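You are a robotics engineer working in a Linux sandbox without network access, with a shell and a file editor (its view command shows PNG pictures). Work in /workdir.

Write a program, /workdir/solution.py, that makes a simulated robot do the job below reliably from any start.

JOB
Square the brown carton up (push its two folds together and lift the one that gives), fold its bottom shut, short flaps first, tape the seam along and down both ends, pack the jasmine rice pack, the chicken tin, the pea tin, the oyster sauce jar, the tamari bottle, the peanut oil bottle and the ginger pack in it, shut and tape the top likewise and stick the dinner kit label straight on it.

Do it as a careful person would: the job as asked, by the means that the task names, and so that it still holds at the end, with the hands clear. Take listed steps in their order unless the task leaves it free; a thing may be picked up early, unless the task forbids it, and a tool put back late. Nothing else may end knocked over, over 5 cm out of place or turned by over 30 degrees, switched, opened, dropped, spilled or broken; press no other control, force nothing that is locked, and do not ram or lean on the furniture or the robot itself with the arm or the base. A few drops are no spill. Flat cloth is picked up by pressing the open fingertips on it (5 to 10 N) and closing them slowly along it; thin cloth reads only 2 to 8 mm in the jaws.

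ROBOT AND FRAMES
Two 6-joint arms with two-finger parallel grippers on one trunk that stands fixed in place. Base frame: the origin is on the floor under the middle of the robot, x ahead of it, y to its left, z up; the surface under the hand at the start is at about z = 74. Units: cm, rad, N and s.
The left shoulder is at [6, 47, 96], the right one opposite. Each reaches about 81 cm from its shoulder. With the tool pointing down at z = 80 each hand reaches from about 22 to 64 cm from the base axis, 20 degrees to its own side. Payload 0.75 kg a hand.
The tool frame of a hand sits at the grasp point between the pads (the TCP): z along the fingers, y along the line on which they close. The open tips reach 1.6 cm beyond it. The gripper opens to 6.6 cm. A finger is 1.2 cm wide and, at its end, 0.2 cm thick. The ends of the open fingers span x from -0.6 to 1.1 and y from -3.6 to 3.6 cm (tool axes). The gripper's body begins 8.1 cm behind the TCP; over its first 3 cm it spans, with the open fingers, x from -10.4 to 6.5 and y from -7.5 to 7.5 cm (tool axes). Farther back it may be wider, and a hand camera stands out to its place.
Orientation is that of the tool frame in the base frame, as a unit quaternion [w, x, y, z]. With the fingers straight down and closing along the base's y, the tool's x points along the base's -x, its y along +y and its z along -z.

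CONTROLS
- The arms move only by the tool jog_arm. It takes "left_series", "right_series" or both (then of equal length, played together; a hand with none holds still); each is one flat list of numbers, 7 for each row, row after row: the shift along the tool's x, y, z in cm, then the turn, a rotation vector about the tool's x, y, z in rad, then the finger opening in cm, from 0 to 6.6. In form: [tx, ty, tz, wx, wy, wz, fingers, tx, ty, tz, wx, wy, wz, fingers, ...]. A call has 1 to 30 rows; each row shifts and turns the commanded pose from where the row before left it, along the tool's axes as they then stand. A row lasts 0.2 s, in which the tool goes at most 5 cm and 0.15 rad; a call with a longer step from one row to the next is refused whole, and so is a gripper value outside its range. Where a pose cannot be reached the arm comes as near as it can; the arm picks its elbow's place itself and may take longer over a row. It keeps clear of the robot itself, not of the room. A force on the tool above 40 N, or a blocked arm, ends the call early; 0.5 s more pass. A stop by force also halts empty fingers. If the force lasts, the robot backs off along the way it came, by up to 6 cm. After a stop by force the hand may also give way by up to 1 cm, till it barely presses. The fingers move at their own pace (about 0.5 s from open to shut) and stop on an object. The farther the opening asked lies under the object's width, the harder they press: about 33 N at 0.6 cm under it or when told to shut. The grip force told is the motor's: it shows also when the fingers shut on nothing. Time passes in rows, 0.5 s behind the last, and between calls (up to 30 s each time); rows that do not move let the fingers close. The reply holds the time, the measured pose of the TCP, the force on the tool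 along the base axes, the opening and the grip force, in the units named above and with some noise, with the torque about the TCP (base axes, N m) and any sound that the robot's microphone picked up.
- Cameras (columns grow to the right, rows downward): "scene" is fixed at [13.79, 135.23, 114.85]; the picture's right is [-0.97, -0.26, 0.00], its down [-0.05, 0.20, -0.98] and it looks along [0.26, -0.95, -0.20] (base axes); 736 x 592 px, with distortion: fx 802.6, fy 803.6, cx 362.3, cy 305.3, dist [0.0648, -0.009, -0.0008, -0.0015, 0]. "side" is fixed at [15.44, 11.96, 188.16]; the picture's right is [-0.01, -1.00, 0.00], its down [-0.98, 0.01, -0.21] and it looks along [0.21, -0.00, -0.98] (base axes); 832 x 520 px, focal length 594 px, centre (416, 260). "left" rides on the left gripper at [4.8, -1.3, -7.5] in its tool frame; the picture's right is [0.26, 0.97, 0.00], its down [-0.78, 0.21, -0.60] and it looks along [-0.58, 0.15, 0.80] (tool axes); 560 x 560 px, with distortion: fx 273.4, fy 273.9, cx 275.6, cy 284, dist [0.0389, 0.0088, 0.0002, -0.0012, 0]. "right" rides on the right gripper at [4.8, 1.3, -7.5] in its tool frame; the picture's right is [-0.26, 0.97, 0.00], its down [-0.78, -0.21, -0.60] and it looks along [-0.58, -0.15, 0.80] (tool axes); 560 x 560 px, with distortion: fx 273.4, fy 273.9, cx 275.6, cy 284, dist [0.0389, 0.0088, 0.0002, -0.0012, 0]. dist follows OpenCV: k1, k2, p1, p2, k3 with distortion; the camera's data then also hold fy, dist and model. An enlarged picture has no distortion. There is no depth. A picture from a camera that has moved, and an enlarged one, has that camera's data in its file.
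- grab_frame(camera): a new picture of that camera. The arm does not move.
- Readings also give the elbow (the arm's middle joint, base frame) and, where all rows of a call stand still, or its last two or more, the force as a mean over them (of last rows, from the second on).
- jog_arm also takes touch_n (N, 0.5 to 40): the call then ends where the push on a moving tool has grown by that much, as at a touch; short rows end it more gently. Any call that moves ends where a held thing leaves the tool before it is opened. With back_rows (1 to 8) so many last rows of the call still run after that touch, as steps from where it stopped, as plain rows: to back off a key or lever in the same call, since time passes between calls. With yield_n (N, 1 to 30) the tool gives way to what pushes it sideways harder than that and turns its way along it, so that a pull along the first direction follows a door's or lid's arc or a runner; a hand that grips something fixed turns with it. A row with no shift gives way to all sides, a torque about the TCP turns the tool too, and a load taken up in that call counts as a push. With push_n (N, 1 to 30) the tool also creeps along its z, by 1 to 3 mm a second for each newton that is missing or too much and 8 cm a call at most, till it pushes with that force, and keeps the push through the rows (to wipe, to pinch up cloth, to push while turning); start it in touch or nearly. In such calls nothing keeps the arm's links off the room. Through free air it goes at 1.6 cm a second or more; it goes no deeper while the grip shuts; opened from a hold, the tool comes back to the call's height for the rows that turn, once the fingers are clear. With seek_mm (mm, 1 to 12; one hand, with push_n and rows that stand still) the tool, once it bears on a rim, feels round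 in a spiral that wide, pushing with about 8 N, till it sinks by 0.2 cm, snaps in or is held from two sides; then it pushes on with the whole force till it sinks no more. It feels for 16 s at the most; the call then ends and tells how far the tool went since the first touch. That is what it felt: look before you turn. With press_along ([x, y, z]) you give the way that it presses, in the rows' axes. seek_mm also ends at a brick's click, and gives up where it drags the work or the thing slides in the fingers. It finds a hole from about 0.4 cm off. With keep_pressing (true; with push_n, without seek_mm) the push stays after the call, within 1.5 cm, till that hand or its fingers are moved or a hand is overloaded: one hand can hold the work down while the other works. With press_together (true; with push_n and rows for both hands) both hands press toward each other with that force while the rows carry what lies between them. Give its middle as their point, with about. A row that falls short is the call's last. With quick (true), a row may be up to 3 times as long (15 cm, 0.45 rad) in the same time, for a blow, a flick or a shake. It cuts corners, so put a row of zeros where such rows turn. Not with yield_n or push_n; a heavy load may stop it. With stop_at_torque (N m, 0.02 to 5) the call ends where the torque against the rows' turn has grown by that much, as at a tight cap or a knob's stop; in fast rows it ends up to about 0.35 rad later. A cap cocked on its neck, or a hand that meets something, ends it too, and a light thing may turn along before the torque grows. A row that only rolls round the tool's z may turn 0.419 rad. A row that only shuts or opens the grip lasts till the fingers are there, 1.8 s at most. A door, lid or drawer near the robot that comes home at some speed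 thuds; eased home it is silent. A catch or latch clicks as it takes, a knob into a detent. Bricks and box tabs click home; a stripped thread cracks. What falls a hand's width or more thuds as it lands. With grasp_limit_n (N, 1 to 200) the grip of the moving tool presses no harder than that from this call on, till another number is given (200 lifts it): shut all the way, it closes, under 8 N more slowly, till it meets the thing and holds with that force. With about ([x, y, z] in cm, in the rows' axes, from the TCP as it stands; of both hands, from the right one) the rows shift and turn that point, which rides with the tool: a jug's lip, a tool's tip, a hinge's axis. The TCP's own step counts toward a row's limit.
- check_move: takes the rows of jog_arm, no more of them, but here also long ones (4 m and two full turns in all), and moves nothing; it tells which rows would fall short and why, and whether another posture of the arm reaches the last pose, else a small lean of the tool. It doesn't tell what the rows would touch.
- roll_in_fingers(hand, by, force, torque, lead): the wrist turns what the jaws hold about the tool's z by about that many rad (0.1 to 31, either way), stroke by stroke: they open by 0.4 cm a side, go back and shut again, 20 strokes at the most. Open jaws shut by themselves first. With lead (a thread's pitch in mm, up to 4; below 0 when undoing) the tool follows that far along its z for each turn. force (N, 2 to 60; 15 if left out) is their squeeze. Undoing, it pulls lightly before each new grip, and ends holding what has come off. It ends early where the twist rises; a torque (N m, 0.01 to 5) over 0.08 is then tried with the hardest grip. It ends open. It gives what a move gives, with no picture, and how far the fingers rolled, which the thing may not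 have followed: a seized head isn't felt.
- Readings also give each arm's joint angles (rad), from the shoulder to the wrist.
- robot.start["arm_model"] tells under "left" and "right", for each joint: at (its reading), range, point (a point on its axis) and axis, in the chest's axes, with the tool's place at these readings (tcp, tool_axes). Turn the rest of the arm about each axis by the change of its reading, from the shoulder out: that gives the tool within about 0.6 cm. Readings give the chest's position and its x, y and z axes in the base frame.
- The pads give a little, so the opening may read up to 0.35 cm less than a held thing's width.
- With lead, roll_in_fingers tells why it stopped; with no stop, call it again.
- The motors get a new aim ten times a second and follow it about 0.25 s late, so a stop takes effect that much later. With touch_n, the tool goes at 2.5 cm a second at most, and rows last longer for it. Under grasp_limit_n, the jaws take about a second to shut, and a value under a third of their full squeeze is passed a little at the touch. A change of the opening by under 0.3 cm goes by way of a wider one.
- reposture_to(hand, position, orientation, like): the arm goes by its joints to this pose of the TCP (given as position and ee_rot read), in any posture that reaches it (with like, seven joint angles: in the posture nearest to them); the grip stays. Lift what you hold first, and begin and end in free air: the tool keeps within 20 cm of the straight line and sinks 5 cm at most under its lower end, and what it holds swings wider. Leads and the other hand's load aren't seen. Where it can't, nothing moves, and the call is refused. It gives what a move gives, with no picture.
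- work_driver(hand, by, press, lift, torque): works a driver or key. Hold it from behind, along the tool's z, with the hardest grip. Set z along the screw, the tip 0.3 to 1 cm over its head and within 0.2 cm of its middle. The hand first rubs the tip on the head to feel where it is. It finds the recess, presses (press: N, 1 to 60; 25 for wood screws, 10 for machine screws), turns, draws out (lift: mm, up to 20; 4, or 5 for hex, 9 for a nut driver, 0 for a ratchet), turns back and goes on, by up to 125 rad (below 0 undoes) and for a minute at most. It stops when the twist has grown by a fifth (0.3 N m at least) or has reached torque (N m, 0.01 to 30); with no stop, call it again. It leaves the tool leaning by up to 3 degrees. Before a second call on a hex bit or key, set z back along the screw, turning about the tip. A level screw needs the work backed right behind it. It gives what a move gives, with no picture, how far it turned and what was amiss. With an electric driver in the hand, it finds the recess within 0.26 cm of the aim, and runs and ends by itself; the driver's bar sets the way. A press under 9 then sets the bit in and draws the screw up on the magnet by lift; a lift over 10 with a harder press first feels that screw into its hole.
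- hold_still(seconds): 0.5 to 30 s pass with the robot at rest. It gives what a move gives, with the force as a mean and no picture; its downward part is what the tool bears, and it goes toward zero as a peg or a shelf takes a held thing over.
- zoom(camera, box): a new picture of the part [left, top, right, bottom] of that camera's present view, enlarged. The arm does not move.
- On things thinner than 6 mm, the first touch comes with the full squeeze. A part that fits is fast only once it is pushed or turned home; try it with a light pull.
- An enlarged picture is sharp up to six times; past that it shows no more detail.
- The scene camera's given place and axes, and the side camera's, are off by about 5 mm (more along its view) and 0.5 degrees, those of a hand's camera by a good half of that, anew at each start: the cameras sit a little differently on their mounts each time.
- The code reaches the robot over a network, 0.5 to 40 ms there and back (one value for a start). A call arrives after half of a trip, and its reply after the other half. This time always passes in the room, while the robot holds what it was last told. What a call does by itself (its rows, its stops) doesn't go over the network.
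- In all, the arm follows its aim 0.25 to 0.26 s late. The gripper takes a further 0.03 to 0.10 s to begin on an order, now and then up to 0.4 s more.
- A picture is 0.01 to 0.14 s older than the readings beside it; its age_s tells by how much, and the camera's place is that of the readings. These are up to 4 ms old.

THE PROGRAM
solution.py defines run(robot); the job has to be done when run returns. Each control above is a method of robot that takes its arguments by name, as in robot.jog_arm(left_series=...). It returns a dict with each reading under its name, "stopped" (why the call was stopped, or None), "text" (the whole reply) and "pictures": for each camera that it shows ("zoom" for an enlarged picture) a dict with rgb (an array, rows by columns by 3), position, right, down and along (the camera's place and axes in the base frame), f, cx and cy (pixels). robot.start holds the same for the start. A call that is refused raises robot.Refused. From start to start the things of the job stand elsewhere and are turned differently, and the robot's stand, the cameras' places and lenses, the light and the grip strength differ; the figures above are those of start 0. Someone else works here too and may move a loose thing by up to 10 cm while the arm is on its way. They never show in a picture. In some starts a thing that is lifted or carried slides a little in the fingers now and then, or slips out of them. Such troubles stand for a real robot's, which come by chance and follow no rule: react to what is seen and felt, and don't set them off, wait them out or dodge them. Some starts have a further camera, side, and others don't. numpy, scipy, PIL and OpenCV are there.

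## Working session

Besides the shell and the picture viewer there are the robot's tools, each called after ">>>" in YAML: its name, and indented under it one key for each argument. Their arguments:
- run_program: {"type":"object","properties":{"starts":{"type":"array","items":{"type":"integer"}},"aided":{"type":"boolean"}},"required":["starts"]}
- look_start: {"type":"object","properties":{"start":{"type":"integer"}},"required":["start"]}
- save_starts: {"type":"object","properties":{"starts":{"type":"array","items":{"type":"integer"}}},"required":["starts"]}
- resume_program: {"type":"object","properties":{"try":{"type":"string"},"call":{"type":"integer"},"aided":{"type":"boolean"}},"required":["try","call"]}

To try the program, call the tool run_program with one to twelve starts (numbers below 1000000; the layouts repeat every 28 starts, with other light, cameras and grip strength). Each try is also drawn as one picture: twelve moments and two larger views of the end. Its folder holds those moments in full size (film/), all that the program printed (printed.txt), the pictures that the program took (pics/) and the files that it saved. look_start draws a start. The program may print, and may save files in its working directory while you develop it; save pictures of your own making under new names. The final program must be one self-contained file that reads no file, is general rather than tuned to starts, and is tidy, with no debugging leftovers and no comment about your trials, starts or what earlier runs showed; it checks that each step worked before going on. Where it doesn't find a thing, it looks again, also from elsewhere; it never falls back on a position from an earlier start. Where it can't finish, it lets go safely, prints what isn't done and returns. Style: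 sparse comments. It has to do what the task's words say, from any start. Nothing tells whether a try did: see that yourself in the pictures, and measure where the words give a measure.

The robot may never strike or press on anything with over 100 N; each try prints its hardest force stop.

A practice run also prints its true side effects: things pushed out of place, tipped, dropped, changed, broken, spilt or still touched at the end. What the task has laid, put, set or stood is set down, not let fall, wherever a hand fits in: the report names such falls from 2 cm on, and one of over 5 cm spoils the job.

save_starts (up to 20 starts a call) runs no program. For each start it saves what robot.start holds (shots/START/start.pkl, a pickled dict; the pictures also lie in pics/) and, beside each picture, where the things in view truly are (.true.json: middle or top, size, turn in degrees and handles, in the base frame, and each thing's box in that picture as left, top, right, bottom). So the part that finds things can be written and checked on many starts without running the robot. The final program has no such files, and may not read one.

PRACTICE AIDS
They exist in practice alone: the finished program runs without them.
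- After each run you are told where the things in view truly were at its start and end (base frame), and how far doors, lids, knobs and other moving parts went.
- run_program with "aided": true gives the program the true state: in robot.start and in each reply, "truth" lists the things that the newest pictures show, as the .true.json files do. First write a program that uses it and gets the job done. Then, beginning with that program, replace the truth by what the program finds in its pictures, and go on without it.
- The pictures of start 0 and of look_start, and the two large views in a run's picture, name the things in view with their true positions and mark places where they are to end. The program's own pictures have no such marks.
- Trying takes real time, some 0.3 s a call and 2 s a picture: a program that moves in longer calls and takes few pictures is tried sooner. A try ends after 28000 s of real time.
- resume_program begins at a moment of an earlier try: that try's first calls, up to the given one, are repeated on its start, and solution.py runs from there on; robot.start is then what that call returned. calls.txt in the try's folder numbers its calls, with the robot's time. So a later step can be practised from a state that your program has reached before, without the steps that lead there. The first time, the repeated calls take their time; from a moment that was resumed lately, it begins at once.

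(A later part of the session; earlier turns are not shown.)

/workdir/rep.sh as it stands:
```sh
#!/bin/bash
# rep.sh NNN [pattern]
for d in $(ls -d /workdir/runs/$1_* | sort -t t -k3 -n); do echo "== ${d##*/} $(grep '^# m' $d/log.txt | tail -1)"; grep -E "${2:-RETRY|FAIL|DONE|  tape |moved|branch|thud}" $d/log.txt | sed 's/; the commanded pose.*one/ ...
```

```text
truly, at the start (base frame, cm): brown carton middle [44.7, 3.0, 74.2], turned -90.0 degrees; jasmine rice pack middle [62.7, 18.1, 78.4], turned -31.0 degrees; brown carton inside top [39.7, 3.0, 82.3], turned -90.0 degrees; chicken tin middle [58.6, 41.3, 77.0], turned 8.0 degrees; pea tin middle [43.4, 34.5, 77.7], turned 139.0 degrees; oyster sauce jar middle [31.7, 31.9, 77.3], turned 37.0 degrees; tamari bottle middle [50.6, 19.4, 78.5], turned -114.0 degrees; peanut oil bottle middle [65.8, 39.4, 78.0], turned -88.0 degrees; ginger pack middle [44.0, 19.7, 77.0], turned -24.0 degrees; dinner kit label middle [66.7, -36.0, 81.5], turned -90.0 degrees; brown carton back bottom flap middle [35.1, -13.0, 75.1], turned to 0.0 degrees (shut 90.0, open 0.0); brown carton front bottom flap middle [35.1, 3.0, 74.2], turned to 0.0 degrees (shut 90.0, open 0.0); brown carton left bottom flap middle [35.5, 6.0, 74.8], turned to 0.0 degrees (shut 90.0, open 0.0); brown carton back wall middle [44.7, -13.0, 75.1], turned to 178.0 degrees (shut 90.0, open 0.0); brown carton left wall middle [44.7, 6.0, 74.8], turned to 2.0 degrees (shut 90.0, open 0.0); brown carton back top flap middle [54.3, -13.0, 75.1], turned to 0.0 degrees (shut 90.0, open 0.0)
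truly, at the end (base frame, cm): brown carton middle [43.1, 6.1, 79.7], turned -32.0 degrees; jasmine rice pack middle [31.2, 1.4, 79.1], turned 148.0 degrees; chicken tin middle [45.0, -1.3, 77.7], turned -5.0 degrees; pea tin middle [42.5, -7.2, 78.4], turned 48.0 degrees; oyster sauce jar middle [39.1, -1.8, 77.8], turned 83.0 degrees; tamari bottle middle [34.1, 6.2, 79.2], turned -103.0 degrees; peanut oil bottle middle [34.7, -4.3, 78.3], turned -173.0 degrees; ginger pack middle [39.6, 3.6, 77.3], turned -121.0 degrees; dinner kit label middle [36.2, -3.4, 85.5], turned -122.0 degrees; red tape gun middle [47.1, -38.8, 76.9], turned 10.0 degrees; stove knob middle [49.7, 66.7, 75.4], turned -120.0 degrees; brown carton back top flap middle [36.1, -4.0, 85.3], turned to 90.2 degrees (shut 90.0, open 0.0); brown carton back wall middle [34.0, -7.5, 79.7], turned to 87.8 degrees (shut 90.0, open 0.0)
truly, parts that move: brown carton back bottom flap turns from 90 (shut) to 0 (open) degrees: 0 at the start, -3.6 to 90.4 on the way, 90 at the end; brown carton front bottom flap turns from 90 (shut) to 0 (open) degrees: 0 at the start, -2.6 to 90.4 on the way, 90 at the end; brown carton left bottom flap turns from 90 (shut) to 0 (open) degrees: 0 at the start, -4.4 to 149.1 on the way, 89.7 at the end; brown carton back wall turns from 90 (shut) to 0 (open) degrees: 178 at the start, 87.6 to 178 on the way, 87.8 at the end; brown carton left wall turns from 90 (shut) to 0 (open) degrees: 2 at the start, 2 to 135 on the way, 92.2 at the end; brown carton back top flap turns from 90 (shut) to 0 (open) degrees: 0 at the start, -114.1 to 90.3 on the way, 90.2 at the end; brown carton left top flap turns from 90 (shut) to 0 (open) degrees: 0 at the start, -118.8 to 99.7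 on the way, 89.9 at the end; brown carton front top flap turns from 90 (shut) to 0 (open) degrees: 0 at the start, -116.4 to 90.3 on the way, 90.2 at the end
the fingers missed the pea tin

start 11: the program ran to its end; ended at 379 s after 217 calls; force stops 0; side effects: kit carton is still touched; kit carton right bottom is still touched; kit carton front bottom is still touched; kit gun is still touched; kit gun does not stay where it was left; picture: runs/074_start11/film.png
truly, at the start (base frame, cm): brown carton middle [44.7, 3.0, 74.2], turned -90.0 degrees; jasmine rice pack middle [63.1, 40.1, 78.4], turned 44.0 degrees; brown carton inside top [39.7, 3.0, 82.3], turned -90.0 degrees; chicken tin middle [67.0, 31.3, 77.0], turned -23.0 degrees; pea tin middle [49.8, 39.2, 77.7], turned -85.0 degrees; oyster sauce jar middle [44.4, 18.0, 77.3], turned 44.0 degrees; tamari bottle middle [32.7, 41.6, 78.5], turned -122.0 degrees; peanut oil bottle middle [66.8, 15.3, 78.0], turned 63.0 degrees; ginger pack middle [28.3, 33.0, 77.0], turned -78.0 degrees; dinner kit label middle [66.7, -36.0, 81.5], turned -90.0 degrees; brown carton back bottom flap middle [35.1, -13.0, 75.1], turned to 0.0 degrees (shut 90.0, open 0.0); brown carton front bottom flap middle [35.1, 3.0, 74.2], turned to 0.0 degrees (shut 90.0, open 0.0); brown carton back wall middle [44.7, -13.0, 75.1], turned to 178.0 degrees (shut 90.0, open 0.0); brown carton left bottom flap middle [35.5, 6.0, 74.8], turned to 0.0 degrees (shut 90.0, open 0.0); brown carton left wall middle [44.7, 6.0, 74.8], turned to 2.0 degrees (shut 90.0, open 0.0); brown carton back top flap middle [54.3, -13.0, 75.1], turned to 0.0 degrees (shut 90.0, open 0.0)
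truly, at the end (base frame, cm): brown carton middle [42.4, 1.9, 87.1], turned 147.0 degrees; jasmine rice pack middle [63.1, 40.1, 78.4], turned 44.0 degrees; brown carton inside top [38.2, -4.5, 92.9], turned 147.0 degrees; chicken tin middle [67.0, 31.3, 77.0], turned -23.0 degrees; pea tin middle [40.4, 45.2, 77.7], turned -80.0 degrees; oyster sauce jar middle [49.3, 45.2, 77.3], turned 81.0 degrees; tamari bottle middle [32.7, 41.6, 78.5], turned -122.0 degrees; peanut oil bottle middle [66.8, 15.3, 78.0], turned 63.0 degrees; ginger pack middle [28.3, 33.0, 77.0], turned -78.0 degrees; dinner kit label middle [66.7, -36.0, 81.5], turned -90.0 degrees; brown carton right bottom flap middle [31.8, -0.5, 92.2], turned to 103.6 degrees (shut 90.0, open 0.0); red tape gun middle [50.3, -13.3, 106.0], turned -18.0 degrees; brown carton front bottom flap middle [41.2, 0.0, 95.6], turned to 49.2 degrees (shut 90.0, open 0.0); brown carton right wall middle [28.3, 1.4, 88.0], turned to 87.6 degrees (shut 90.0, open 0.0); brown carton back bottom flap middle [35.1, -8.0, 96.5], turned to 51.9 degrees (shut 90.0, open 0.0); brown carton left bottom flap middle [44.0, -8.1, 93.0], turned to 91.0 degrees (shut 90.0, open 0.0)
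truly, parts that move: brown carton back bottom flap turns from 90 (shut) to 0 (open) degrees: 0 at the start, -6 to 89.7 on the way, 51.9 at the end; brown carton front bottom flap turns from 90 (shut) to 0 (open) degrees: 0 at the start, -2 to 90.4 on the way, 49.2 at the end; brown carton back wall turns from 90 (shut) to 0 (open) degrees: 178 at the start, 85.3 to 178 on the way, 92.4 at the end; brown carton left bottom flap turns from 90 (shut) to 0 (open) degrees: 0 at the start, -3.3 to 150.8 on the way, 91 at the end; brown carton left wall turns from 90 (shut) to 0 (open) degrees: 2 at the start, 2 to 135 on the way, 87.6 at the end; brown carton back top flap turns from 90 (shut) to 0 (open) degrees: 0 at the start, 0 to 0 on the way, 0 at the end; brown carton left top flap turns from 90 (shut) to 0 (open) degrees: 0 at the start, 0 to 0 on the way, 0 at the end; brown carton front top flap turns from 90 (shut) to 0 (open) degrees: 0 at the start, 0 to 1.9 on the way, 1.9 at the end
the roller of the tape gun is not to be seen

start 13: the program ran to its end; ended at 1428 s after 813 calls; force stops 0; side effects: none; picture: runs/074_start13/film.png
truly, at the start (base frame, cm): brown carton middle [33.9, 5.2, 74.2], turned -82.0 degrees; jasmine rice pack middle [57.8, 46.3, 78.4], turned 89.0 degrees; brown carton inside top [29.0, 4.5, 82.3], turned -82.0 degrees; chicken tin middle [32.9, 29.9, 77.0], turned -165.0 degrees; pea tin middle [54.9, 35.6, 77.7], turned -35.0 degrees; oyster sauce jar middle [41.5, 29.9, 77.3], turned -112.0 degrees; tamari bottle middle [41.5, 22.6, 78.5], turned -1.0 degrees; peanut oil bottle middle [37.8, 39.1, 78.0], turned -180.0 degrees; ginger pack middle [57.4, 21.2, 77.0], turned 21.0 degrees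; dinner kit label middle [66.6, -30.1, 81.5], turned -83.0 degrees; brown carton back bottom flap middle [26.6, -12.0, 75.1], turned to 0.0 degrees (shut 90.0, open 0.0); brown carton back wall middle [36.2, -10.7, 75.1], turned to 178.0 degrees (shut 90.0, open 0.0); brown carton front bottom flap middle [24.4, 3.8, 74.2], turned to 0.0 degrees (shut 90.0, open 0.0); brown carton left bottom flap middle [24.3, 6.8, 74.8], turned to 0.0 degrees (shut 90.0, open 0.0); brown carton right bottom flap middle [27.4, -15.0, 74.5], turned to -0.0 degrees (shut 90.0, open 0.0); brown carton left wall middle [33.5, 8.1, 74.8], turned to 2.0 degrees (shut 90.0, open 0.0)
truly, at the end (base frame, cm): brown carton middle [42.5, 6.8, 79.7], turned -34.0 degrees; brown carton inside top [37.9, 0.0, 74.8], turned -34.0 degrees; chicken tin middle [44.2, -1.0, 77.7], turned -140.0 degrees; oyster sauce jar middle [38.4, -0.9, 77.8], turned -107.0 degrees; tamari bottle middle [33.6, 7.3, 79.2], turned 10.0 degrees; peanut oil bottle middle [34.3, -3.3, 78.3], turned 177.0 degrees; ginger pack middle [39.1, 4.6, 77.3], turned 56.0 degrees; dinner kit label middle [35.2, -3.0, 85.5], turned -124.0 degrees; red tape gun middle [40.9, -36.0, 76.9], turned 27.0 degrees; knob bezel middle [36.7, 63.7, 74.4], turned -90.0 degrees; stove knob middle [44.7, 64.2, 75.4], turned -60.0 degrees; brown carton left top flap middle [25.1, 8.8, 84.5], turned to -96.1 degrees (shut 90.0, open 0.0); igniter cap middle [52.2, 64.2, 75.5], turned -90.0 degrees; brown carton back top flap middle [35.2, -3.1, 85.3], turned to 90.2 degrees (shut 90.0, open 0.0); knob bezel middle [36.7, 71.7, 74.4], turned -90.0 degrees; brown carton back wall middle [32.9, -6.4, 79.7], turned to 88.1 degrees (shut 90.0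, open 0.0)
truly, parts that move: brown carton back bottom flap turns from 90 (shut) to 0 (open) degrees: 0 at the start, -8.1 to 90.4 on the way, 90 at the end; brown carton back wall turns from 90 (shut) to 0 (open) degrees: 178 at the start, 86.6 to 178 on the way, 88.1 at the end; brown carton front bottom flap turns from 90 (shut) to 0 (open) degrees: 0 at the start, -2.4 to 90.4 on the way, 90 at the end; brown carton left bottom flap turns from 90 (shut) to 0 (open) degrees: 0 at the start, -3.3 to 146.7 on the way, 89.7 at the end; brown carton right bottom flap turns from 90 (shut) to 0 (open) degrees: -0 at the start, -1.5 to 153.3 on the way, 89.7 at the end; brown carton left wall turns from 90 (shut) to 0 (open) degrees: 2 at the start, 2 to 135 on the way, 91.9 at the end; brown carton right wall turns from 90 (shut) to 0 (open) degrees: 2 at the start, 2 to 135 on the way, 91.9 at the end; brown carton left top flap turns from 90 (shut) to 0 (open) degrees: 0 at the start, -121 to 0 on the way, -96.1 at the end
the carton did not open
Not done: the tape does not reach well down both ends.

start 24: the program ran to its end; ended at 1060 s after 610 calls; force stops 0; side effects: none; picture: runs/074_start24/film.png
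truly, at the start (base frame, cm): brown carton middle [44.7, 3.0, 74.2], turned -90.0 degrees; jasmine rice pack middle [65.9, 10.6, 78.4], turned 143.0 degrees; brown carton inside top [39.7, 3.0, 82.3], turned -90.0 degrees; chicken tin middle [31.7, 22.5, 77.0], turned 116.0 degrees; pea tin middle [49.5, 39.2, 77.7], turned -28.0 degrees; oyster sauce jar middle [66.8, 38.3, 77.3], turned -179.0 degrees; tamari bottle middle [57.2, 27.5, 78.5], turned 33.0 degrees; peanut oil bottle middle [42.8, 20.2, 78.0], turned 15.0 degrees; ginger pack middle [33.3, 42.4, 77.0], turned 4.0 degrees; dinner kit label middle [66.7, -36.0, 81.5], turned -90.0 degrees; brown carton back bottom flap middle [35.1, -13.0, 75.1], turned to 0.0 degrees (shut 90.0, open 0.0); brown carton front bottom flap middle [35.1, 3.0, 74.2], turned to 0.0 degrees (shut 90.0, open 0.0); brown carton left bottom flap middle [35.5, 6.0, 74.8], turned to 0.0 degrees (shut 90.0, open 0.0); brown carton right bottom flap middle [35.5, -16.0, 74.5], turned to -0.0 degrees (shut 90.0, open 0.0); brown carton back wall middle [44.7, -13.0, 75.1], turned to 178.0 degrees (shut 90.0, open 0.0); brown carton left wall middle [44.7, 6.0, 74.8], turned to 2.0 degrees (shut 90.0, open 0.0)
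truly, at the end (base frame, cm): brown carton middle [43.9, 5.8, 79.7], turned -31.0 degrees; jasmine rice pack middle [32.2, 0.6, 79.1], turned 151.0 degrees; chicken tin middle [46.3, -1.9, 77.7], turned -87.0 degrees; pea tin middle [43.5, -7.9, 78.4], turned -40.0 degrees; oyster sauce jar middle [40.1, -2.4, 77.8], turned 159.0 degrees; tamari bottle middle [35.1, 5.9, 79.2], turned 35.0 degrees; peanut oil bottle middle [36.0, -5.2, 78.3], turned -40.0 degrees; ginger pack middle [40.6, 3.3, 77.3], turned -121.0 degrees; dinner kit label middle [37.1, -3.9, 85.5], turned -121.0 degrees; red tape gun middle [46.1, -39.1, 76.9], turned 8.0 degrees; knob bezel middle [41.7, 58.7, 74.4], turned -90.0 degrees; stove knob middle [49.7, 59.2, 75.4], turned -60.0 degrees; knob bezel middle [41.7, 66.7, 74.4], turned -90.0 degrees; igniter cap middle [57.2, 59.2, 75.5], turned -90.0 degrees; stove knob middle [49.7, 66.7, 75.4], turned -120.0 degrees; brown carton back top flap middle [37.1, -4.5, 85.3], turned to 90.3 degrees (shut 90.0, open 0.0)
truly, parts that move: brown carton back bottom flap turns from 90 (shut) to 0 (open) degrees: 0 at the start, -6.7 to 90.4 on the way, 90 at the end; brown carton front bottom flap turns from 90 (shut) to 0 (open) degrees: 0 at the start, -2.8 to 90.4 on the way, 90 at the end; brown carton left bottom flap turns from 90 (shut) to 0 (open) degrees: 0 at the start, -3.9 to 151.9 on the way, 89.7 at the end; brown carton right bottom flap turns from 90 (shut) to 0 (open) degrees: -0 at the start, -0.8 to 153.3 on the way, 89.8 at the end; brown carton back wall turns from 90 (shut) to 0 (open) degrees: 178 at the start, 87.5 to 178 on the way, 88.4 at the end; brown carton left wall turns from 90 (shut) to 0 (open) degrees: 2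 at the start, 2 to 135 on the way, 91.6 at the end; brown carton left top flap turns from 90 (shut) to 0 (open) degrees: 0 at the start, -118.3 to 99.8 on the way, 90 at the end; brown carton front top flap turns from 90 (shut) to 0 (open) degrees: 0 at the start, -112.8 to 90.3 on the way, 90.2 at the end

start 27: the program ran to its end; ended at 1193 s after 693 calls; force stops 0; side effects: kit oyster was dropped, not set down; oyster sauce jar was let fall 6 cm into its place; picture: runs/074_start27/film.png
truly, at the start (base frame, cm): brown carton middle [35.5, -2.7, 74.2], turned -80.0 degrees; jasmine rice pack middle [54.9, 20.8, 78.4], turned -130.0 degrees; brown carton inside top [30.6, -3.5, 82.3], turned -80.0 degrees; chicken tin middle [52.0, 28.8, 77.0], turned 96.0 degrees; pea tin middle [58.3, 37.2, 77.7], turned -52.0 degrees; oyster sauce jar middle [40.2, 26.3, 77.3], turned -80.0 degrees; tamari bottle middle [44.9, 16.0, 78.5], turned 48.0 degrees; peanut oil bottle middle [28.4, 26.6, 78.0], turned -158.0 degrees; ginger pack middle [42.5, 33.8, 77.0], turned 91.0 degrees; dinner kit label middle [69.1, -31.6, 81.5], turned -105.0 degrees; brown carton left wall middle [34.9, 0.3, 74.8], turned to 2.0 degrees (shut 90.0, open 0.0); brown carton left bottom flap middle [25.8, -1.3, 74.8], turned to 0.0 degrees (shut 90.0, open 0.0); brown carton front bottom flap middle [26.0, -4.3, 74.2], turned to 0.0 degrees (shut 90.0, open 0.0); brown carton left top flap middle [44.0, 1.9, 74.8], turned to 0.0 degrees (shut 90.0, open 0.0); brown carton front top flap middle [44.9, -1.0, 74.2], turned to 0.0 degrees (shut 90.0, open 0.0); brown carton back wall middle [38.2, -18.4, 75.1], turned to 178.0 degrees (shut 90.0, open 0.0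)
truly, at the end (base frame, cm): brown carton middle [43.7, 5.5, 79.7], turned -33.0 degrees; jasmine rice pack middle [31.6, 1.5, 79.1], turned 154.0 degrees; brown carton inside top [39.2, -1.3, 74.8], turned -33.0 degrees; chicken tin middle [45.2, -2.1, 77.7], turned 176.0 degrees; pea tin middle [42.7, -8.7, 78.4], turned -154.0 degrees; oyster sauce jar middle [37.1, -1.3, 76.7], turned 66.0 degrees; tamari bottle middle [35.0, 6.0, 79.2], turned 63.0 degrees; peanut oil bottle middle [35.4, -5.0, 78.3], turned 179.0 degrees; ginger pack middle [40.7, 3.9, 77.5], turned 56.0 degrees; dinner kit label middle [36.3, -4.3, 85.5], turned -123.0 degrees; red tape gun middle [41.9, -38.9, 76.9], turned 10.0 degrees; knob bezel middle [36.7, 53.7, 74.4], turned -90.0 degrees; battery middle [52.7, 61.7, 76.9], turned -90.0 degrees; battery stand middle [52.7, 61.7, 74.9], turned -90.0 degrees; burner head middle [36.7, 70.3, 75.2], turned -125.0 degrees; brown carton back top flap middle [36.5, -4.4, 85.3], turned to 90.2 degrees (shut 90.0, open 0.0)
truly, parts that move: brown carton left wall turns from 90 (shut) to 0 (open) degrees: 2 at the start, 2 to 135 on the way, 91.9 at the end; brown carton left bottom flap turns from 90 (shut) to 0 (open) degrees: 0 at the start, -2.9 to 151.7 on the way, 89.7 at the end; brown carton front bottom flap turns from 90 (shut) to 0 (open) degrees: 0 at the start, -1.8 to 90.4 on the way, 90 at the end; brown carton left top flap turns from 90 (shut) to 0 (open) degrees: 0 at the start, -120.8 to 100.4 on the way, 89.9 at the end; brown carton front top flap turns from 90 (shut) to 0 (open) degrees: 0 at the start, -113.4 to 90.3 on the way, 90.2 at the end; brown carton back wall turns from 90 (shut) to 0 (open) degrees: 178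 at the start, 87.5 to 178 on the way, 88.1 at the end; brown carton back bottom flap turns from 90 (shut) to 0 (open) degrees: 0 at the start, -8.7 to 90.4 on the way, 90 at the end; brown carton back top flap turns from 90 (shut) to 0 (open) degrees: 0 at the start, -115.1 to 90.3 on the way, 90.2 at the end
something slipped out of the fingers
something slipped out of the fingers
something slipped out of the fingers

start 17: the program ran to its end; ended at 1086 s after 628 calls; force stops 0; side effects: none; picture: runs/074_start17/film.png
truly, at the start (base frame, cm): brown carton middle [46.4, 3.0, 74.2], turned -92.0 degrees; jasmine rice pack middle [68.6, 30.8, 78.4], turned -24.0 degrees; brown carton inside top [41.4, 3.1, 82.3], turned -92.0 degrees; chicken tin middle [47.9, 22.1, 77.0], turned 38.0 degrees; pea tin middle [36.8, 28.2, 77.7], turned -7.0 degrees; oyster sauce jar middle [47.8, 36.2, 77.3], turned -87.0 degrees; tamari bottle middle [54.4, 43.3, 78.5], turned -103.0 degrees; peanut oil bottle middle [34.3, 18.7, 78.0], turned 145.0 degrees; ginger pack middle [66.1, 8.8, 77.0], turned 141.0 degrees; dinner kit label middle [69.3, -39.7, 81.5], turned -87.0 degrees; brown carton back bottom flap middle [36.2, -12.7, 75.1], turned to 0.0 degrees (shut 90.0, open 0.0); brown carton front bottom flap middle [36.8, 3.3, 74.2], turned to 0.0 degrees (shut 90.0, open 0.0); brown carton left bottom flap middle [37.3, 6.3, 74.8], turned to 0.0 degrees (shut 90.0, open 0.0); brown carton right bottom flap middle [36.5, -15.7, 74.5], turned to -0.0 degrees (shut 90.0, open 0.0); brown carton back wall middle [45.8, -13.0, 75.1], turned to 178.0 degrees (shut 90.0, open 0.0); brown carton left wall middle [46.5, 6.0, 74.8], turned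 to 2.0 degrees (shut 90.0, open 0.0)
truly, at the end (base frame, cm): brown carton middle [43.4, 5.9, 79.7], turned -31.0 degrees; jasmine rice pack middle [31.4, 0.9, 79.1], turned -31.0 degrees; brown carton inside top [39.1, -1.1, 74.8], turned -31.0 degrees; chicken tin middle [45.3, -1.7, 77.7], turned 116.0 degrees; pea tin middle [42.7, -7.4, 78.4], turned -20.0 degrees; oyster sauce jar middle [39.1, -2.3, 77.8], turned -109.0 degrees; tamari bottle middle [34.4, 5.9, 79.2], turned -115.0 degrees; peanut oil bottle middle [35.2, -4.4, 78.3], turned 85.0 degrees; ginger pack middle [40.6, 4.2, 77.5], turned 58.0 degrees; dinner kit label middle [36.6, -4.0, 85.5], turned -121.0 degrees; red tape gun middle [45.3, -35.7, 76.9], turned 7.0 degrees; knob bezel middle [41.7, 58.7, 74.4], turned -90.0 degrees; stove knob middle [49.7, 59.2, 75.4], turned -60.0 degrees; knob bezel middle [41.7, 66.7, 74.4], turned -90.0 degrees; igniter cap middle [57.2, 59.2, 75.5], turned -90.0 degrees; stove knob middle [49.7, 66.7, 75.4], turned -120.0 degrees
truly, parts that move: brown carton back bottom flap turns from 90 (shut) to 0 (open) degrees: 0 at the start, -8.2 to 90.4 on the way, 90 at the end; brown carton front bottom flap turns from 90 (shut) to 0 (open) degrees: 0 at the start, -4 to 90.4 on the way, 90 at the end; brown carton left bottom flap turns from 90 (shut) to 0 (open) degrees: 0 at the start, -2.4 to 155.1 on the way, 89.7 at the end; brown carton right bottom flap turns from 90 (shut) to 0 (open) degrees: -0 at the start, -1.4 to 153.4 on the way, 89.7 at the end; brown carton back wall turns from 90 (shut) to 0 (open) degrees: 178 at the start, 87.7 to 178 on the way, 87.9 at the end; brown carton left wall turns from 90 (shut) to 0 (open) degrees: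 2 at the start, 2 to 135 on the way, 92.1 at the end; brown carton right wall turns from 90 (shut) to 0 (open) degrees: 2 at the start, 2 to 135 on the way, 92.1 at the end; brown carton left top flap turns from 90 (shut) to 0 (open) degrees: 0 at the start, -117.4 to 100.4 on the way, 89.9 at the end

start 19: the program ran to its end; ended at 1363 s after 792 calls; force stops 0; side effects: none; picture: runs/074_start19/film.png
truly, at the start (base frame, cm): brown carton middle [38.8, 3.2, 74.2], turned -91.0 degrees; jasmine rice pack middle [63.7, 23.0, 78.4], turned 136.0 degrees; brown carton inside top [33.8, 3.4, 82.3], turned -91.0 degrees; chicken tin middle [31.6, 24.5, 77.0], turned 147.0 degrees; pea tin middle [41.1, 21.2, 77.7], turned 162.0 degrees; oyster sauce jar middle [49.5, 20.2, 77.3], turned 9.0 degrees; tamari bottle middle [62.7, 32.7, 78.5], turned -121.0 degrees; peanut oil bottle middle [34.3, 41.3, 78.0], turned 37.0 degrees; ginger pack middle [52.1, 33.9, 77.0], turned 109.0 degrees; dinner kit label middle [73.9, -37.4, 81.5], turned -58.0 degrees; brown carton left wall middle [38.9, 6.3, 74.8], turned to 2.0 degrees (shut 90.0, open 0.0); brown carton front bottom flap middle [29.2, 3.5, 74.2], turned to 0.0 degrees (shut 90.0, open 0.0); brown carton back wall middle [38.5, -12.7, 75.1], turned to 178.0 degrees (shut 90.0, open 0.0); brown carton left bottom flap middle [29.6, 6.5, 74.8], turned to 0.0 degrees (shut 90.0, open 0.0); brown carton back bottom flap middle [28.8, -12.5, 75.1], turned to 0.0 degrees (shut 90.0, open 0.0); brown carton right wall middle [38.4, -15.8, 74.5], turned to 2.0 degrees (shut 90.0, open 0.0)
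truly, at the end (base frame, cm): brown carton middle [42.9, 6.3, 79.7], turned -32.0 degrees; jasmine rice pack middle [31.0, 1.5, 79.1], turned 147.0 degrees; chicken tin middle [45.0, -1.4, 77.7], turned 174.0 degrees; pea tin middle [42.1, -6.9, 78.4], turned -130.0 degrees; oyster sauce jar middle [38.5, -1.6, 77.6], turned 4.0 degrees; tamari bottle middle [34.0, 6.3, 79.2], turned -132.0 degrees; peanut oil bottle middle [35.0, -4.1, 78.3], turned -7.0 degrees; ginger pack middle [39.6, 3.9, 77.3], turned 57.0 degrees; dinner kit label middle [36.0, -4.1, 85.5], turned -123.0 degrees; red tape gun middle [47.5, -31.8, 76.9], turned 14.0 degrees; knob bezel middle [41.7, 58.7, 74.4], turned -90.0 degrees; stove knob middle [49.7, 59.2, 75.4], turned -60.0 degrees; brown carton left top flap middle [25.7, 7.7, 86.0], turned to -74.1 degrees (shut 90.0, open 0.0); knob bezel middle [41.7, 66.7, 74.4], turned -90.0 degrees; igniter cap middle [57.2, 59.2, 75.5], turned -90.0 degrees; stove knob middle [49.7, 66.7, 75.4], turned -120.0 degrees
truly, parts that move: brown carton left wall turns from 90 (shut) to 0 (open) degrees: 2 at the start, 2 to 135 on the way, 91.7 at the end; brown carton front bottom flap turns from 90 (shut) to 0 (open) degrees: 0 at the start, -1.8 to 90.4 on the way, 90 at the end; brown carton back wall turns from 90 (shut) to 0 (open) degrees: 178 at the start, 87.1 to 178 on the way, 88.3 at the end; brown carton left bottom flap turns from 90 (shut) to 0 (open) degrees: 0 at the start, -4 to 155 on the way, 89.7 at the end; brown carton back bottom flap turns from 90 (shut) to 0 (open) degrees: 0 at the start, -8 to 90.4 on the way, 90 at the end; brown carton right wall turns from 90 (shut) to 0 (open) degrees: 2 at the start, 2 to 135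 on the way, 91.7 at the end; brown carton right bottom flap turns from 90 (shut) to 0 (open) degrees: -0 at the start, -0.8 to 153.5 on the way, 89.7 at the end; brown carton left top flap turns from 90 (shut) to 0 (open) degrees: 0 at the start, -119.3 to 0 on the way, -74.1 at the end
something slipped out of the fingers
Not done: the tape does not reach well down both ends.

start 12: the program ran to its end; ended at 417 s after 252 calls; force stops 1, the hardest at 40 N; side effects: kit carton back bottom is still touched; kit carton front bottom is still touched; picture: runs/074_start12/film.png
truly, at the start (base frame, cm): brown carton middle [43.2, 0.4, 74.2], turned -70.0 degrees; jasmine rice pack middle [60.5, 17.8, 78.4], turned 102.0 degrees; brown carton inside top [38.5, -1.2, 82.3], turned -70.0 degrees; chicken tin middle [54.0, 27.3, 77.0], turned 166.0 degrees; pea tin middle [44.6, 33.9, 77.7], turned -151.0 degrees; oyster sauce jar middle [49.0, 17.7, 77.3], turned -156.0 degrees; tamari bottle middle [39.9, 26.1, 78.5], turned 100.0 degrees; peanut oil bottle middle [60.7, 38.3, 78.0], turned -9.0 degrees; ginger pack middle [35.2, 17.7, 77.0], turned -177.0 degrees; dinner kit label middle [74.3, -35.0, 81.5], turned -101.0 degrees; brown carton back bottom flap middle [39.6, -17.9, 75.1], turned to 0.0 degrees (shut 90.0, open 0.0); brown carton front bottom flap middle [34.1, -2.8, 74.2], turned to 0.0 degrees (shut 90.0, open 0.0); brown carton left bottom flap middle [33.5, 0.1, 74.8], turned to 0.0 degrees (shut 90.0, open 0.0); brown carton right bottom flap middle [40.9, -20.6, 74.5], turned to -0.0 degrees (shut 90.0, open 0.0); brown carton back wall middle [48.6, -14.6, 75.1], turned to 178.0 degrees (shut 90.0, open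 0.0); brown carton left wall middle [42.2, 3.3, 74.8], turned to 2.0 degrees (shut 90.0, open 0.0)
truly, at the end (base frame, cm): brown carton middle [47.2, 7.8, 87.6], turned 144.0 degrees; jasmine rice pack middle [36.2, 40.6, 78.4], turned 168.0 degrees; brown carton inside top [42.4, 1.2, 92.6], turned 144.0 degrees; chicken tin middle [49.8, 40.4, 77.0], turned -162.0 degrees; pea tin middle [44.6, 33.9, 77.7], turned -151.0 degrees; oyster sauce jar middle [35.9, 33.1, 77.3], turned -114.0 degrees; tamari bottle middle [43.8, 40.2, 78.5], turned 90.0 degrees; peanut oil bottle middle [60.7, 38.3, 78.0], turned -9.0 degrees; ginger pack middle [54.1, 34.2, 77.0], turned 165.0 degrees; dinner kit label middle [74.3, -35.0, 81.5], turned -101.0 degrees; brown carton front bottom flap middle [47.2, 7.7, 97.2], turned to 1.3 degrees (shut 90.0, open 0.0); brown carton back bottom flap middle [37.2, -4.7, 97.3], turned to 4.4 degrees (shut 90.0, open 0.0); brown carton right bottom flap middle [36.3, 5.5, 92.6], turned to 93.0 degrees (shut 90.0, open 0.0); brown carton back wall middle [37.0, -5.0, 87.6], turned to 92.4 degrees (shut 90.0, open 0.0); brown carton left bottom flap middle [49.4, -3.8, 96.2], turned to 34.2 degrees (shut 90.0, open 0.0); brown carton right wall middle [33.1, 8.0, 87.6], turned to 87.6 degrees (shut 90.0, open 0.0)
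truly, parts that move: brown carton back bottom flap turns from 90 (shut) to 0 (open) degrees: 0 at the start, -9.7 to 4.4 on the way, 4.4 at the end; brown carton front bottom flap turns from 90 (shut) to 0 (open) degrees: 0 at the start, -5.9 to 1.3 on the way, 1.3 at the end; brown carton left bottom flap turns from 90 (shut) to 0 (open) degrees: 0 at the start, -4.2 to 60.9 on the way, 34.2 at the end; brown carton right bottom flap turns from 90 (shut) to 0 (open) degrees: -0 at the start, -2.7 to 153.5 on the way, 93 at the end; brown carton back wall turns from 90 (shut) to 0 (open) degrees: 178 at the start, 86.6 to 178 on the way, 92.4 at the end; brown carton left wall turns from 90 (shut) to 0 (open) degrees: 2 at the start, 2 to 135 on the way, 87.6 at the end; brown carton right wall turns from 90 (shut) to 0 (open) degrees: 2 at the start, 2 to 135 on the way, 87.6 at the end; brown carton left top flap turns from 90 (shut) to 0 (open) degrees: 0 at the start, 0 to 0 on the way, 0 at the end
the carton did not open
a hand is held up

start 14: the program ran to its end; ended at 576 s after 335 calls; force stops 0; side effects: kit carton back bottom is still touched; kit carton front bottom is still touched; kit gun is still touched; picture: runs/074_start14/film.png
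truly, at the start (base frame, cm): brown carton middle [48.7, 24.4, 74.2], turned -102.0 degrees; jasmine rice pack middle [42.7, 49.1, 78.4], turned -123.0 degrees; brown carton inside top [43.9, 25.4, 82.3], turned -102.0 degrees; chicken tin middle [71.3, 19.5, 77.0], turned -116.0 degrees; pea tin middle [69.1, 28.3, 77.7], turned -11.0 degrees; oyster sauce jar middle [72.8, 41.5, 77.3], turned 1.0 degrees; tamari bottle middle [54.4, 43.4, 78.5], turned 134.0 degrees; peanut oil bottle middle [60.7, 50.5, 78.0], turned 137.0 degrees; ginger pack middle [36.0, 41.3, 77.0], turned -42.0 degrees; dinner kit label middle [74.6, -29.0, 81.5], turned -59.0 degrees; brown carton right bottom flap middle [35.9, 7.6, 74.5], turned to -0.0 degrees (shut 90.0, open 0.0); brown carton back bottom flap middle [36.1, 10.7, 75.1], turned to 0.0 degrees (shut 90.0, open 0.0); brown carton back wall middle [45.5, 8.7, 75.1], turned to 178.0 degrees (shut 90.0, open 0.0); brown carton left bottom flap middle [40.3, 29.2, 74.8], turned to 0.0 degrees (shut 90.0, open 0.0); brown carton front bottom flap middle [39.3, 26.3, 74.2], turned to 0.0 degrees (shut 90.0, open 0.0); brown carton back top flap middle [55.0, 6.8, 75.1], turned to 0.0 degrees (shut 90.0, open 0.0)
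truly, at the end (base frame, cm): brown carton middle [44.4, 6.2, 87.7], turned 148.0 degrees; jasmine rice pack middle [42.7, 49.1, 78.4], turned -123.0 degrees; brown carton inside top [40.0, -0.7, 92.6], turned 148.0 degrees; chicken tin middle [35.7, 53.8, 77.0], turned -173.0 degrees; pea tin middle [69.1, 28.3, 77.7], turned -11.0 degrees; oyster sauce jar middle [50.5, 53.9, 77.3], turned -81.0 degrees; tamari bottle middle [54.4, 43.4, 78.5], turned 134.0 degrees; peanut oil bottle middle [60.7, 50.5, 78.0], turned 137.0 degrees; ginger pack middle [35.5, 45.0, 77.0], turned -3.0 degrees; dinner kit label middle [74.6, -29.0, 81.5], turned -59.0 degrees; brown carton right bottom flap middle [34.4, 3.0, 92.6], turned to 92.7 degrees (shut 90.0, open 0.0); red tape gun middle [51.9, -8.4, 111.6], turned 63.0 degrees; brown carton front bottom flap middle [42.2, 2.8, 93.2], turned to 90.4 degrees (shut 90.0, open 0.0); brown carton right wall middle [30.9, 5.0, 87.6], turned to 92.3 degrees (shut 90.0, open 0.0); brown carton back bottom flap middle [38.4, -4.6, 93.2], turned to 90.4 degrees (shut 90.0, open 0.0); brown carton back wall middle [36.3, -8.0, 87.7], turned to 87.7 degrees (shut 90.0, open 0.0)
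truly, parts that move: brown carton right bottom flap turns from 90 (shut) to 0 (open) degrees: -0 at the start, -0.9 to 153 on the way, 92.7 at the end; brown carton back bottom flap turns from 90 (shut) to 0 (open) degrees: 0 at the start, -4.5 to 90.6 on the way, 90.4 at the end; brown carton back wall turns from 90 (shut) to 0 (open) degrees: 178 at the start, 87.7 to 178 on the way, 87.7 at the end; brown carton left bottom flap turns from 90 (shut) to 0 (open) degrees: 0 at the start, -8.7 to 155.6 on the way, 94.4 at the end; brown carton front bottom flap turns from 90 (shut) to 0 (open) degrees: 0 at the start, -1 to 90.4 on the way, 90.4 at the end; brown carton back top flap turns from 90 (shut) to 0 (open) degrees: 0 at the start, 0 to 0 on the way, 0 at the end; brown carton left wall turns from 90 (shut) to 0 (open) degrees: 2 at the start, 2 to 135 on the way, 92.3 at the end; brown carton left top flap turns from 90 (shut) to 0 (open) degrees: 0 at the start, 0 to 0 on the way, 0 at the end
the roller of the tape gun is not to be seen
```

```bash
cd /workdir; cp -r src src_074; ls; wc -l src/*; ./rep.sh 074 | head -150
```

```text
build.py
data
dev
dry.sh
ed.py
mont.py
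mv.sh
pics
rep.sh
runs
shots
show.sh
solution.py
src
src_072
src_073
src_074
start0
summ.py
tm.sh
v
  174 src/a_kin.py
  215 src/b_shapes.py
  272 src/c_motion.py
  241 src/d_vision.py
  185 src/e_cell.py
  129 src/f_groceries.py
  350 src/g_carton.py
  237 src/h_tape.py
   71 src/i_run.py
 1874 total
== 074_start1 # m21 call 669 t 1129 real 4130 stick the label on
  tape 347 [1.0, 1.0, 1.0]
  RETRY 461 something slipped out of the fingers [('<lambda>', 1835), ('pack', 1226), ('pick', 1146)]
  tape 620 [1.0, 1.0, 1.0]
DONE
== 074_start10 # m21 call 625 t 1059 real 3708 stick the label on
  tape 294 [1.0, 1.0, 1.0]
  RETRY 372 the fingers missed the pea tin [('<lambda>', 1835), ('pack', 1226), ('pick', 1143)]
  sight 391 q0.15 moved inf pea (0.1,0.2)
  tape 575 [1.0, 0.89, 1.0]
DONE
== 074_start11 # m7 call 194 t 339 real 1292 fold the bottom
FAIL 7 tape the bottom Trouble('the roller of the tape gun is not to be seen') [('attempt', 1872), ('tape', 1743), ('run_gun', 1691), ('gauge_gun', 1619), ('require', 21)]
== 074_start12 # m6 call 225 t 341 real 1160 square it
  RETRY 177 the carton did not open [('open_up', 1362)]
FAIL 6 fold the bottom Trouble('a hand is held up') [('attempt', 1872), ('shut_bottom', 1489), ('both', 665), ('move', 661), ('follow', 645)]
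== 074_start13 # m21 call 813 t 1428 real 4656 stick the label on
  RETRY 189 the carton did not open [('open_up', 1362)]
  tape 341 [1.0, 1.0, 1.0]
  tape 606 [1.0, 0.89, 0.0]
  tape 684 [1.0, 1.0, 0.0]
  tape 762 [1.0, 1.0, 0.0]
   branch 784 [ 1.4  0.6  1.1  2.2 -1.6  0.4] [0.4 0.1 1.8 0.7 0.  1.2]
DONE
== 074_start14 # m7 call 227 t 404 real 1456 fold the bottom
  tape 314 [0.44, 1.0, 0.78]
  sight 325 q0.79 moved 1.0 tape(0.1,0.3)0
FAIL 7 tape the bottom Trouble('the roller of the tape gun is not to be seen') [('attempt', 1872), ('tape', 1743), ('run_gun', 1687), ('gauge_gun', 1619), ('require', 21)]
== 074_start15 # m7 call 236 t 394 real 1601 fold the bottom
FAIL 7 tape the bottom Trouble('the roller of the tape gun is not to be seen') [('attempt', 1872), ('tape', 1743), ('run_gun', 1699), ('gauge_gun', 1619), ('require', 21)]
== 074_start17 # m21 call 628 t 1086 real 3786 stick the label on
  tape 324 [1.0, 0.78, 1.0]
  tape 578 [1.0, 0.89, 1.0]
DONE
== 074_start19 # m21 call 792 t 1363 real 4647 stick the label on
  tape 309 [1.0, 1.0, 1.0]
  RETRY 369 something slipped out of the fingers [('<lambda>', 1835), ('pack', 1226), ('pick', 1146)]
   branch 397 [-0.4  0.7  1.  -0.7  1.5  1.9] [-0.7  0.6  0.8 -1.6 -0.   1.7]
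  tape 585 [1.0, 1.0, 0.0]
  tape 663 [1.0, 1.0, 0.0]
  tape 741 [1.0, 1.0, 0.0]
DONE
== 074_start24 # m21 call 610 t 1060 real 3615 stick the label on
  tape 309 [1.0, 1.0, 1.0]
   branch 312 [-0.5  0.7  1.2  2.3 -1.4  1.9] [-0.9  0.2  1.5  1.4  0.   0.3]
  tape 561 [1.0, 0.89, 1.0]
DONE
== 074_start25 # m21 call 818 t 1416 real 4965 stick the label on
  sight 116 q0.25 moved inf ging(-0.2,0.0)-1
  tape 337 [1.0, 1.0, 1.0]
  RETRY 452 something slipped out of the fingers [('<lambda>', 1835), ('pack', 1226), ('place', 1152)]
  sight 502 q0.59 moved 1.0 ging(0.1,-0.2)-1
  tape 611 [1.0, 1.0, 0.0]
  tape 689 [1.0, 1.0, 0.0]
  tape 767 [1.0, 1.0, 0.0]
DONE
== 074_start27 # m21 call 693 t 1193 real 3990 stick the label on
  tape 310 [1.0, 0.78, 1.0]
  RETRY 410 something slipped out of the fingers [('<lambda>', 1835), ('pack', 1226), ('pick', 1146)]
  RETRY 467 something slipped out of the fingers [('<lambda>', 1835), ('pack', 1226), ('pick', 1146)]
  RETRY 488 something slipped out of the fingers [('<lambda>', 1835), ('pack', 1226), ('place', 1152)]
  tape 643 [1.0, 1.0, 1.0]
DONE
```

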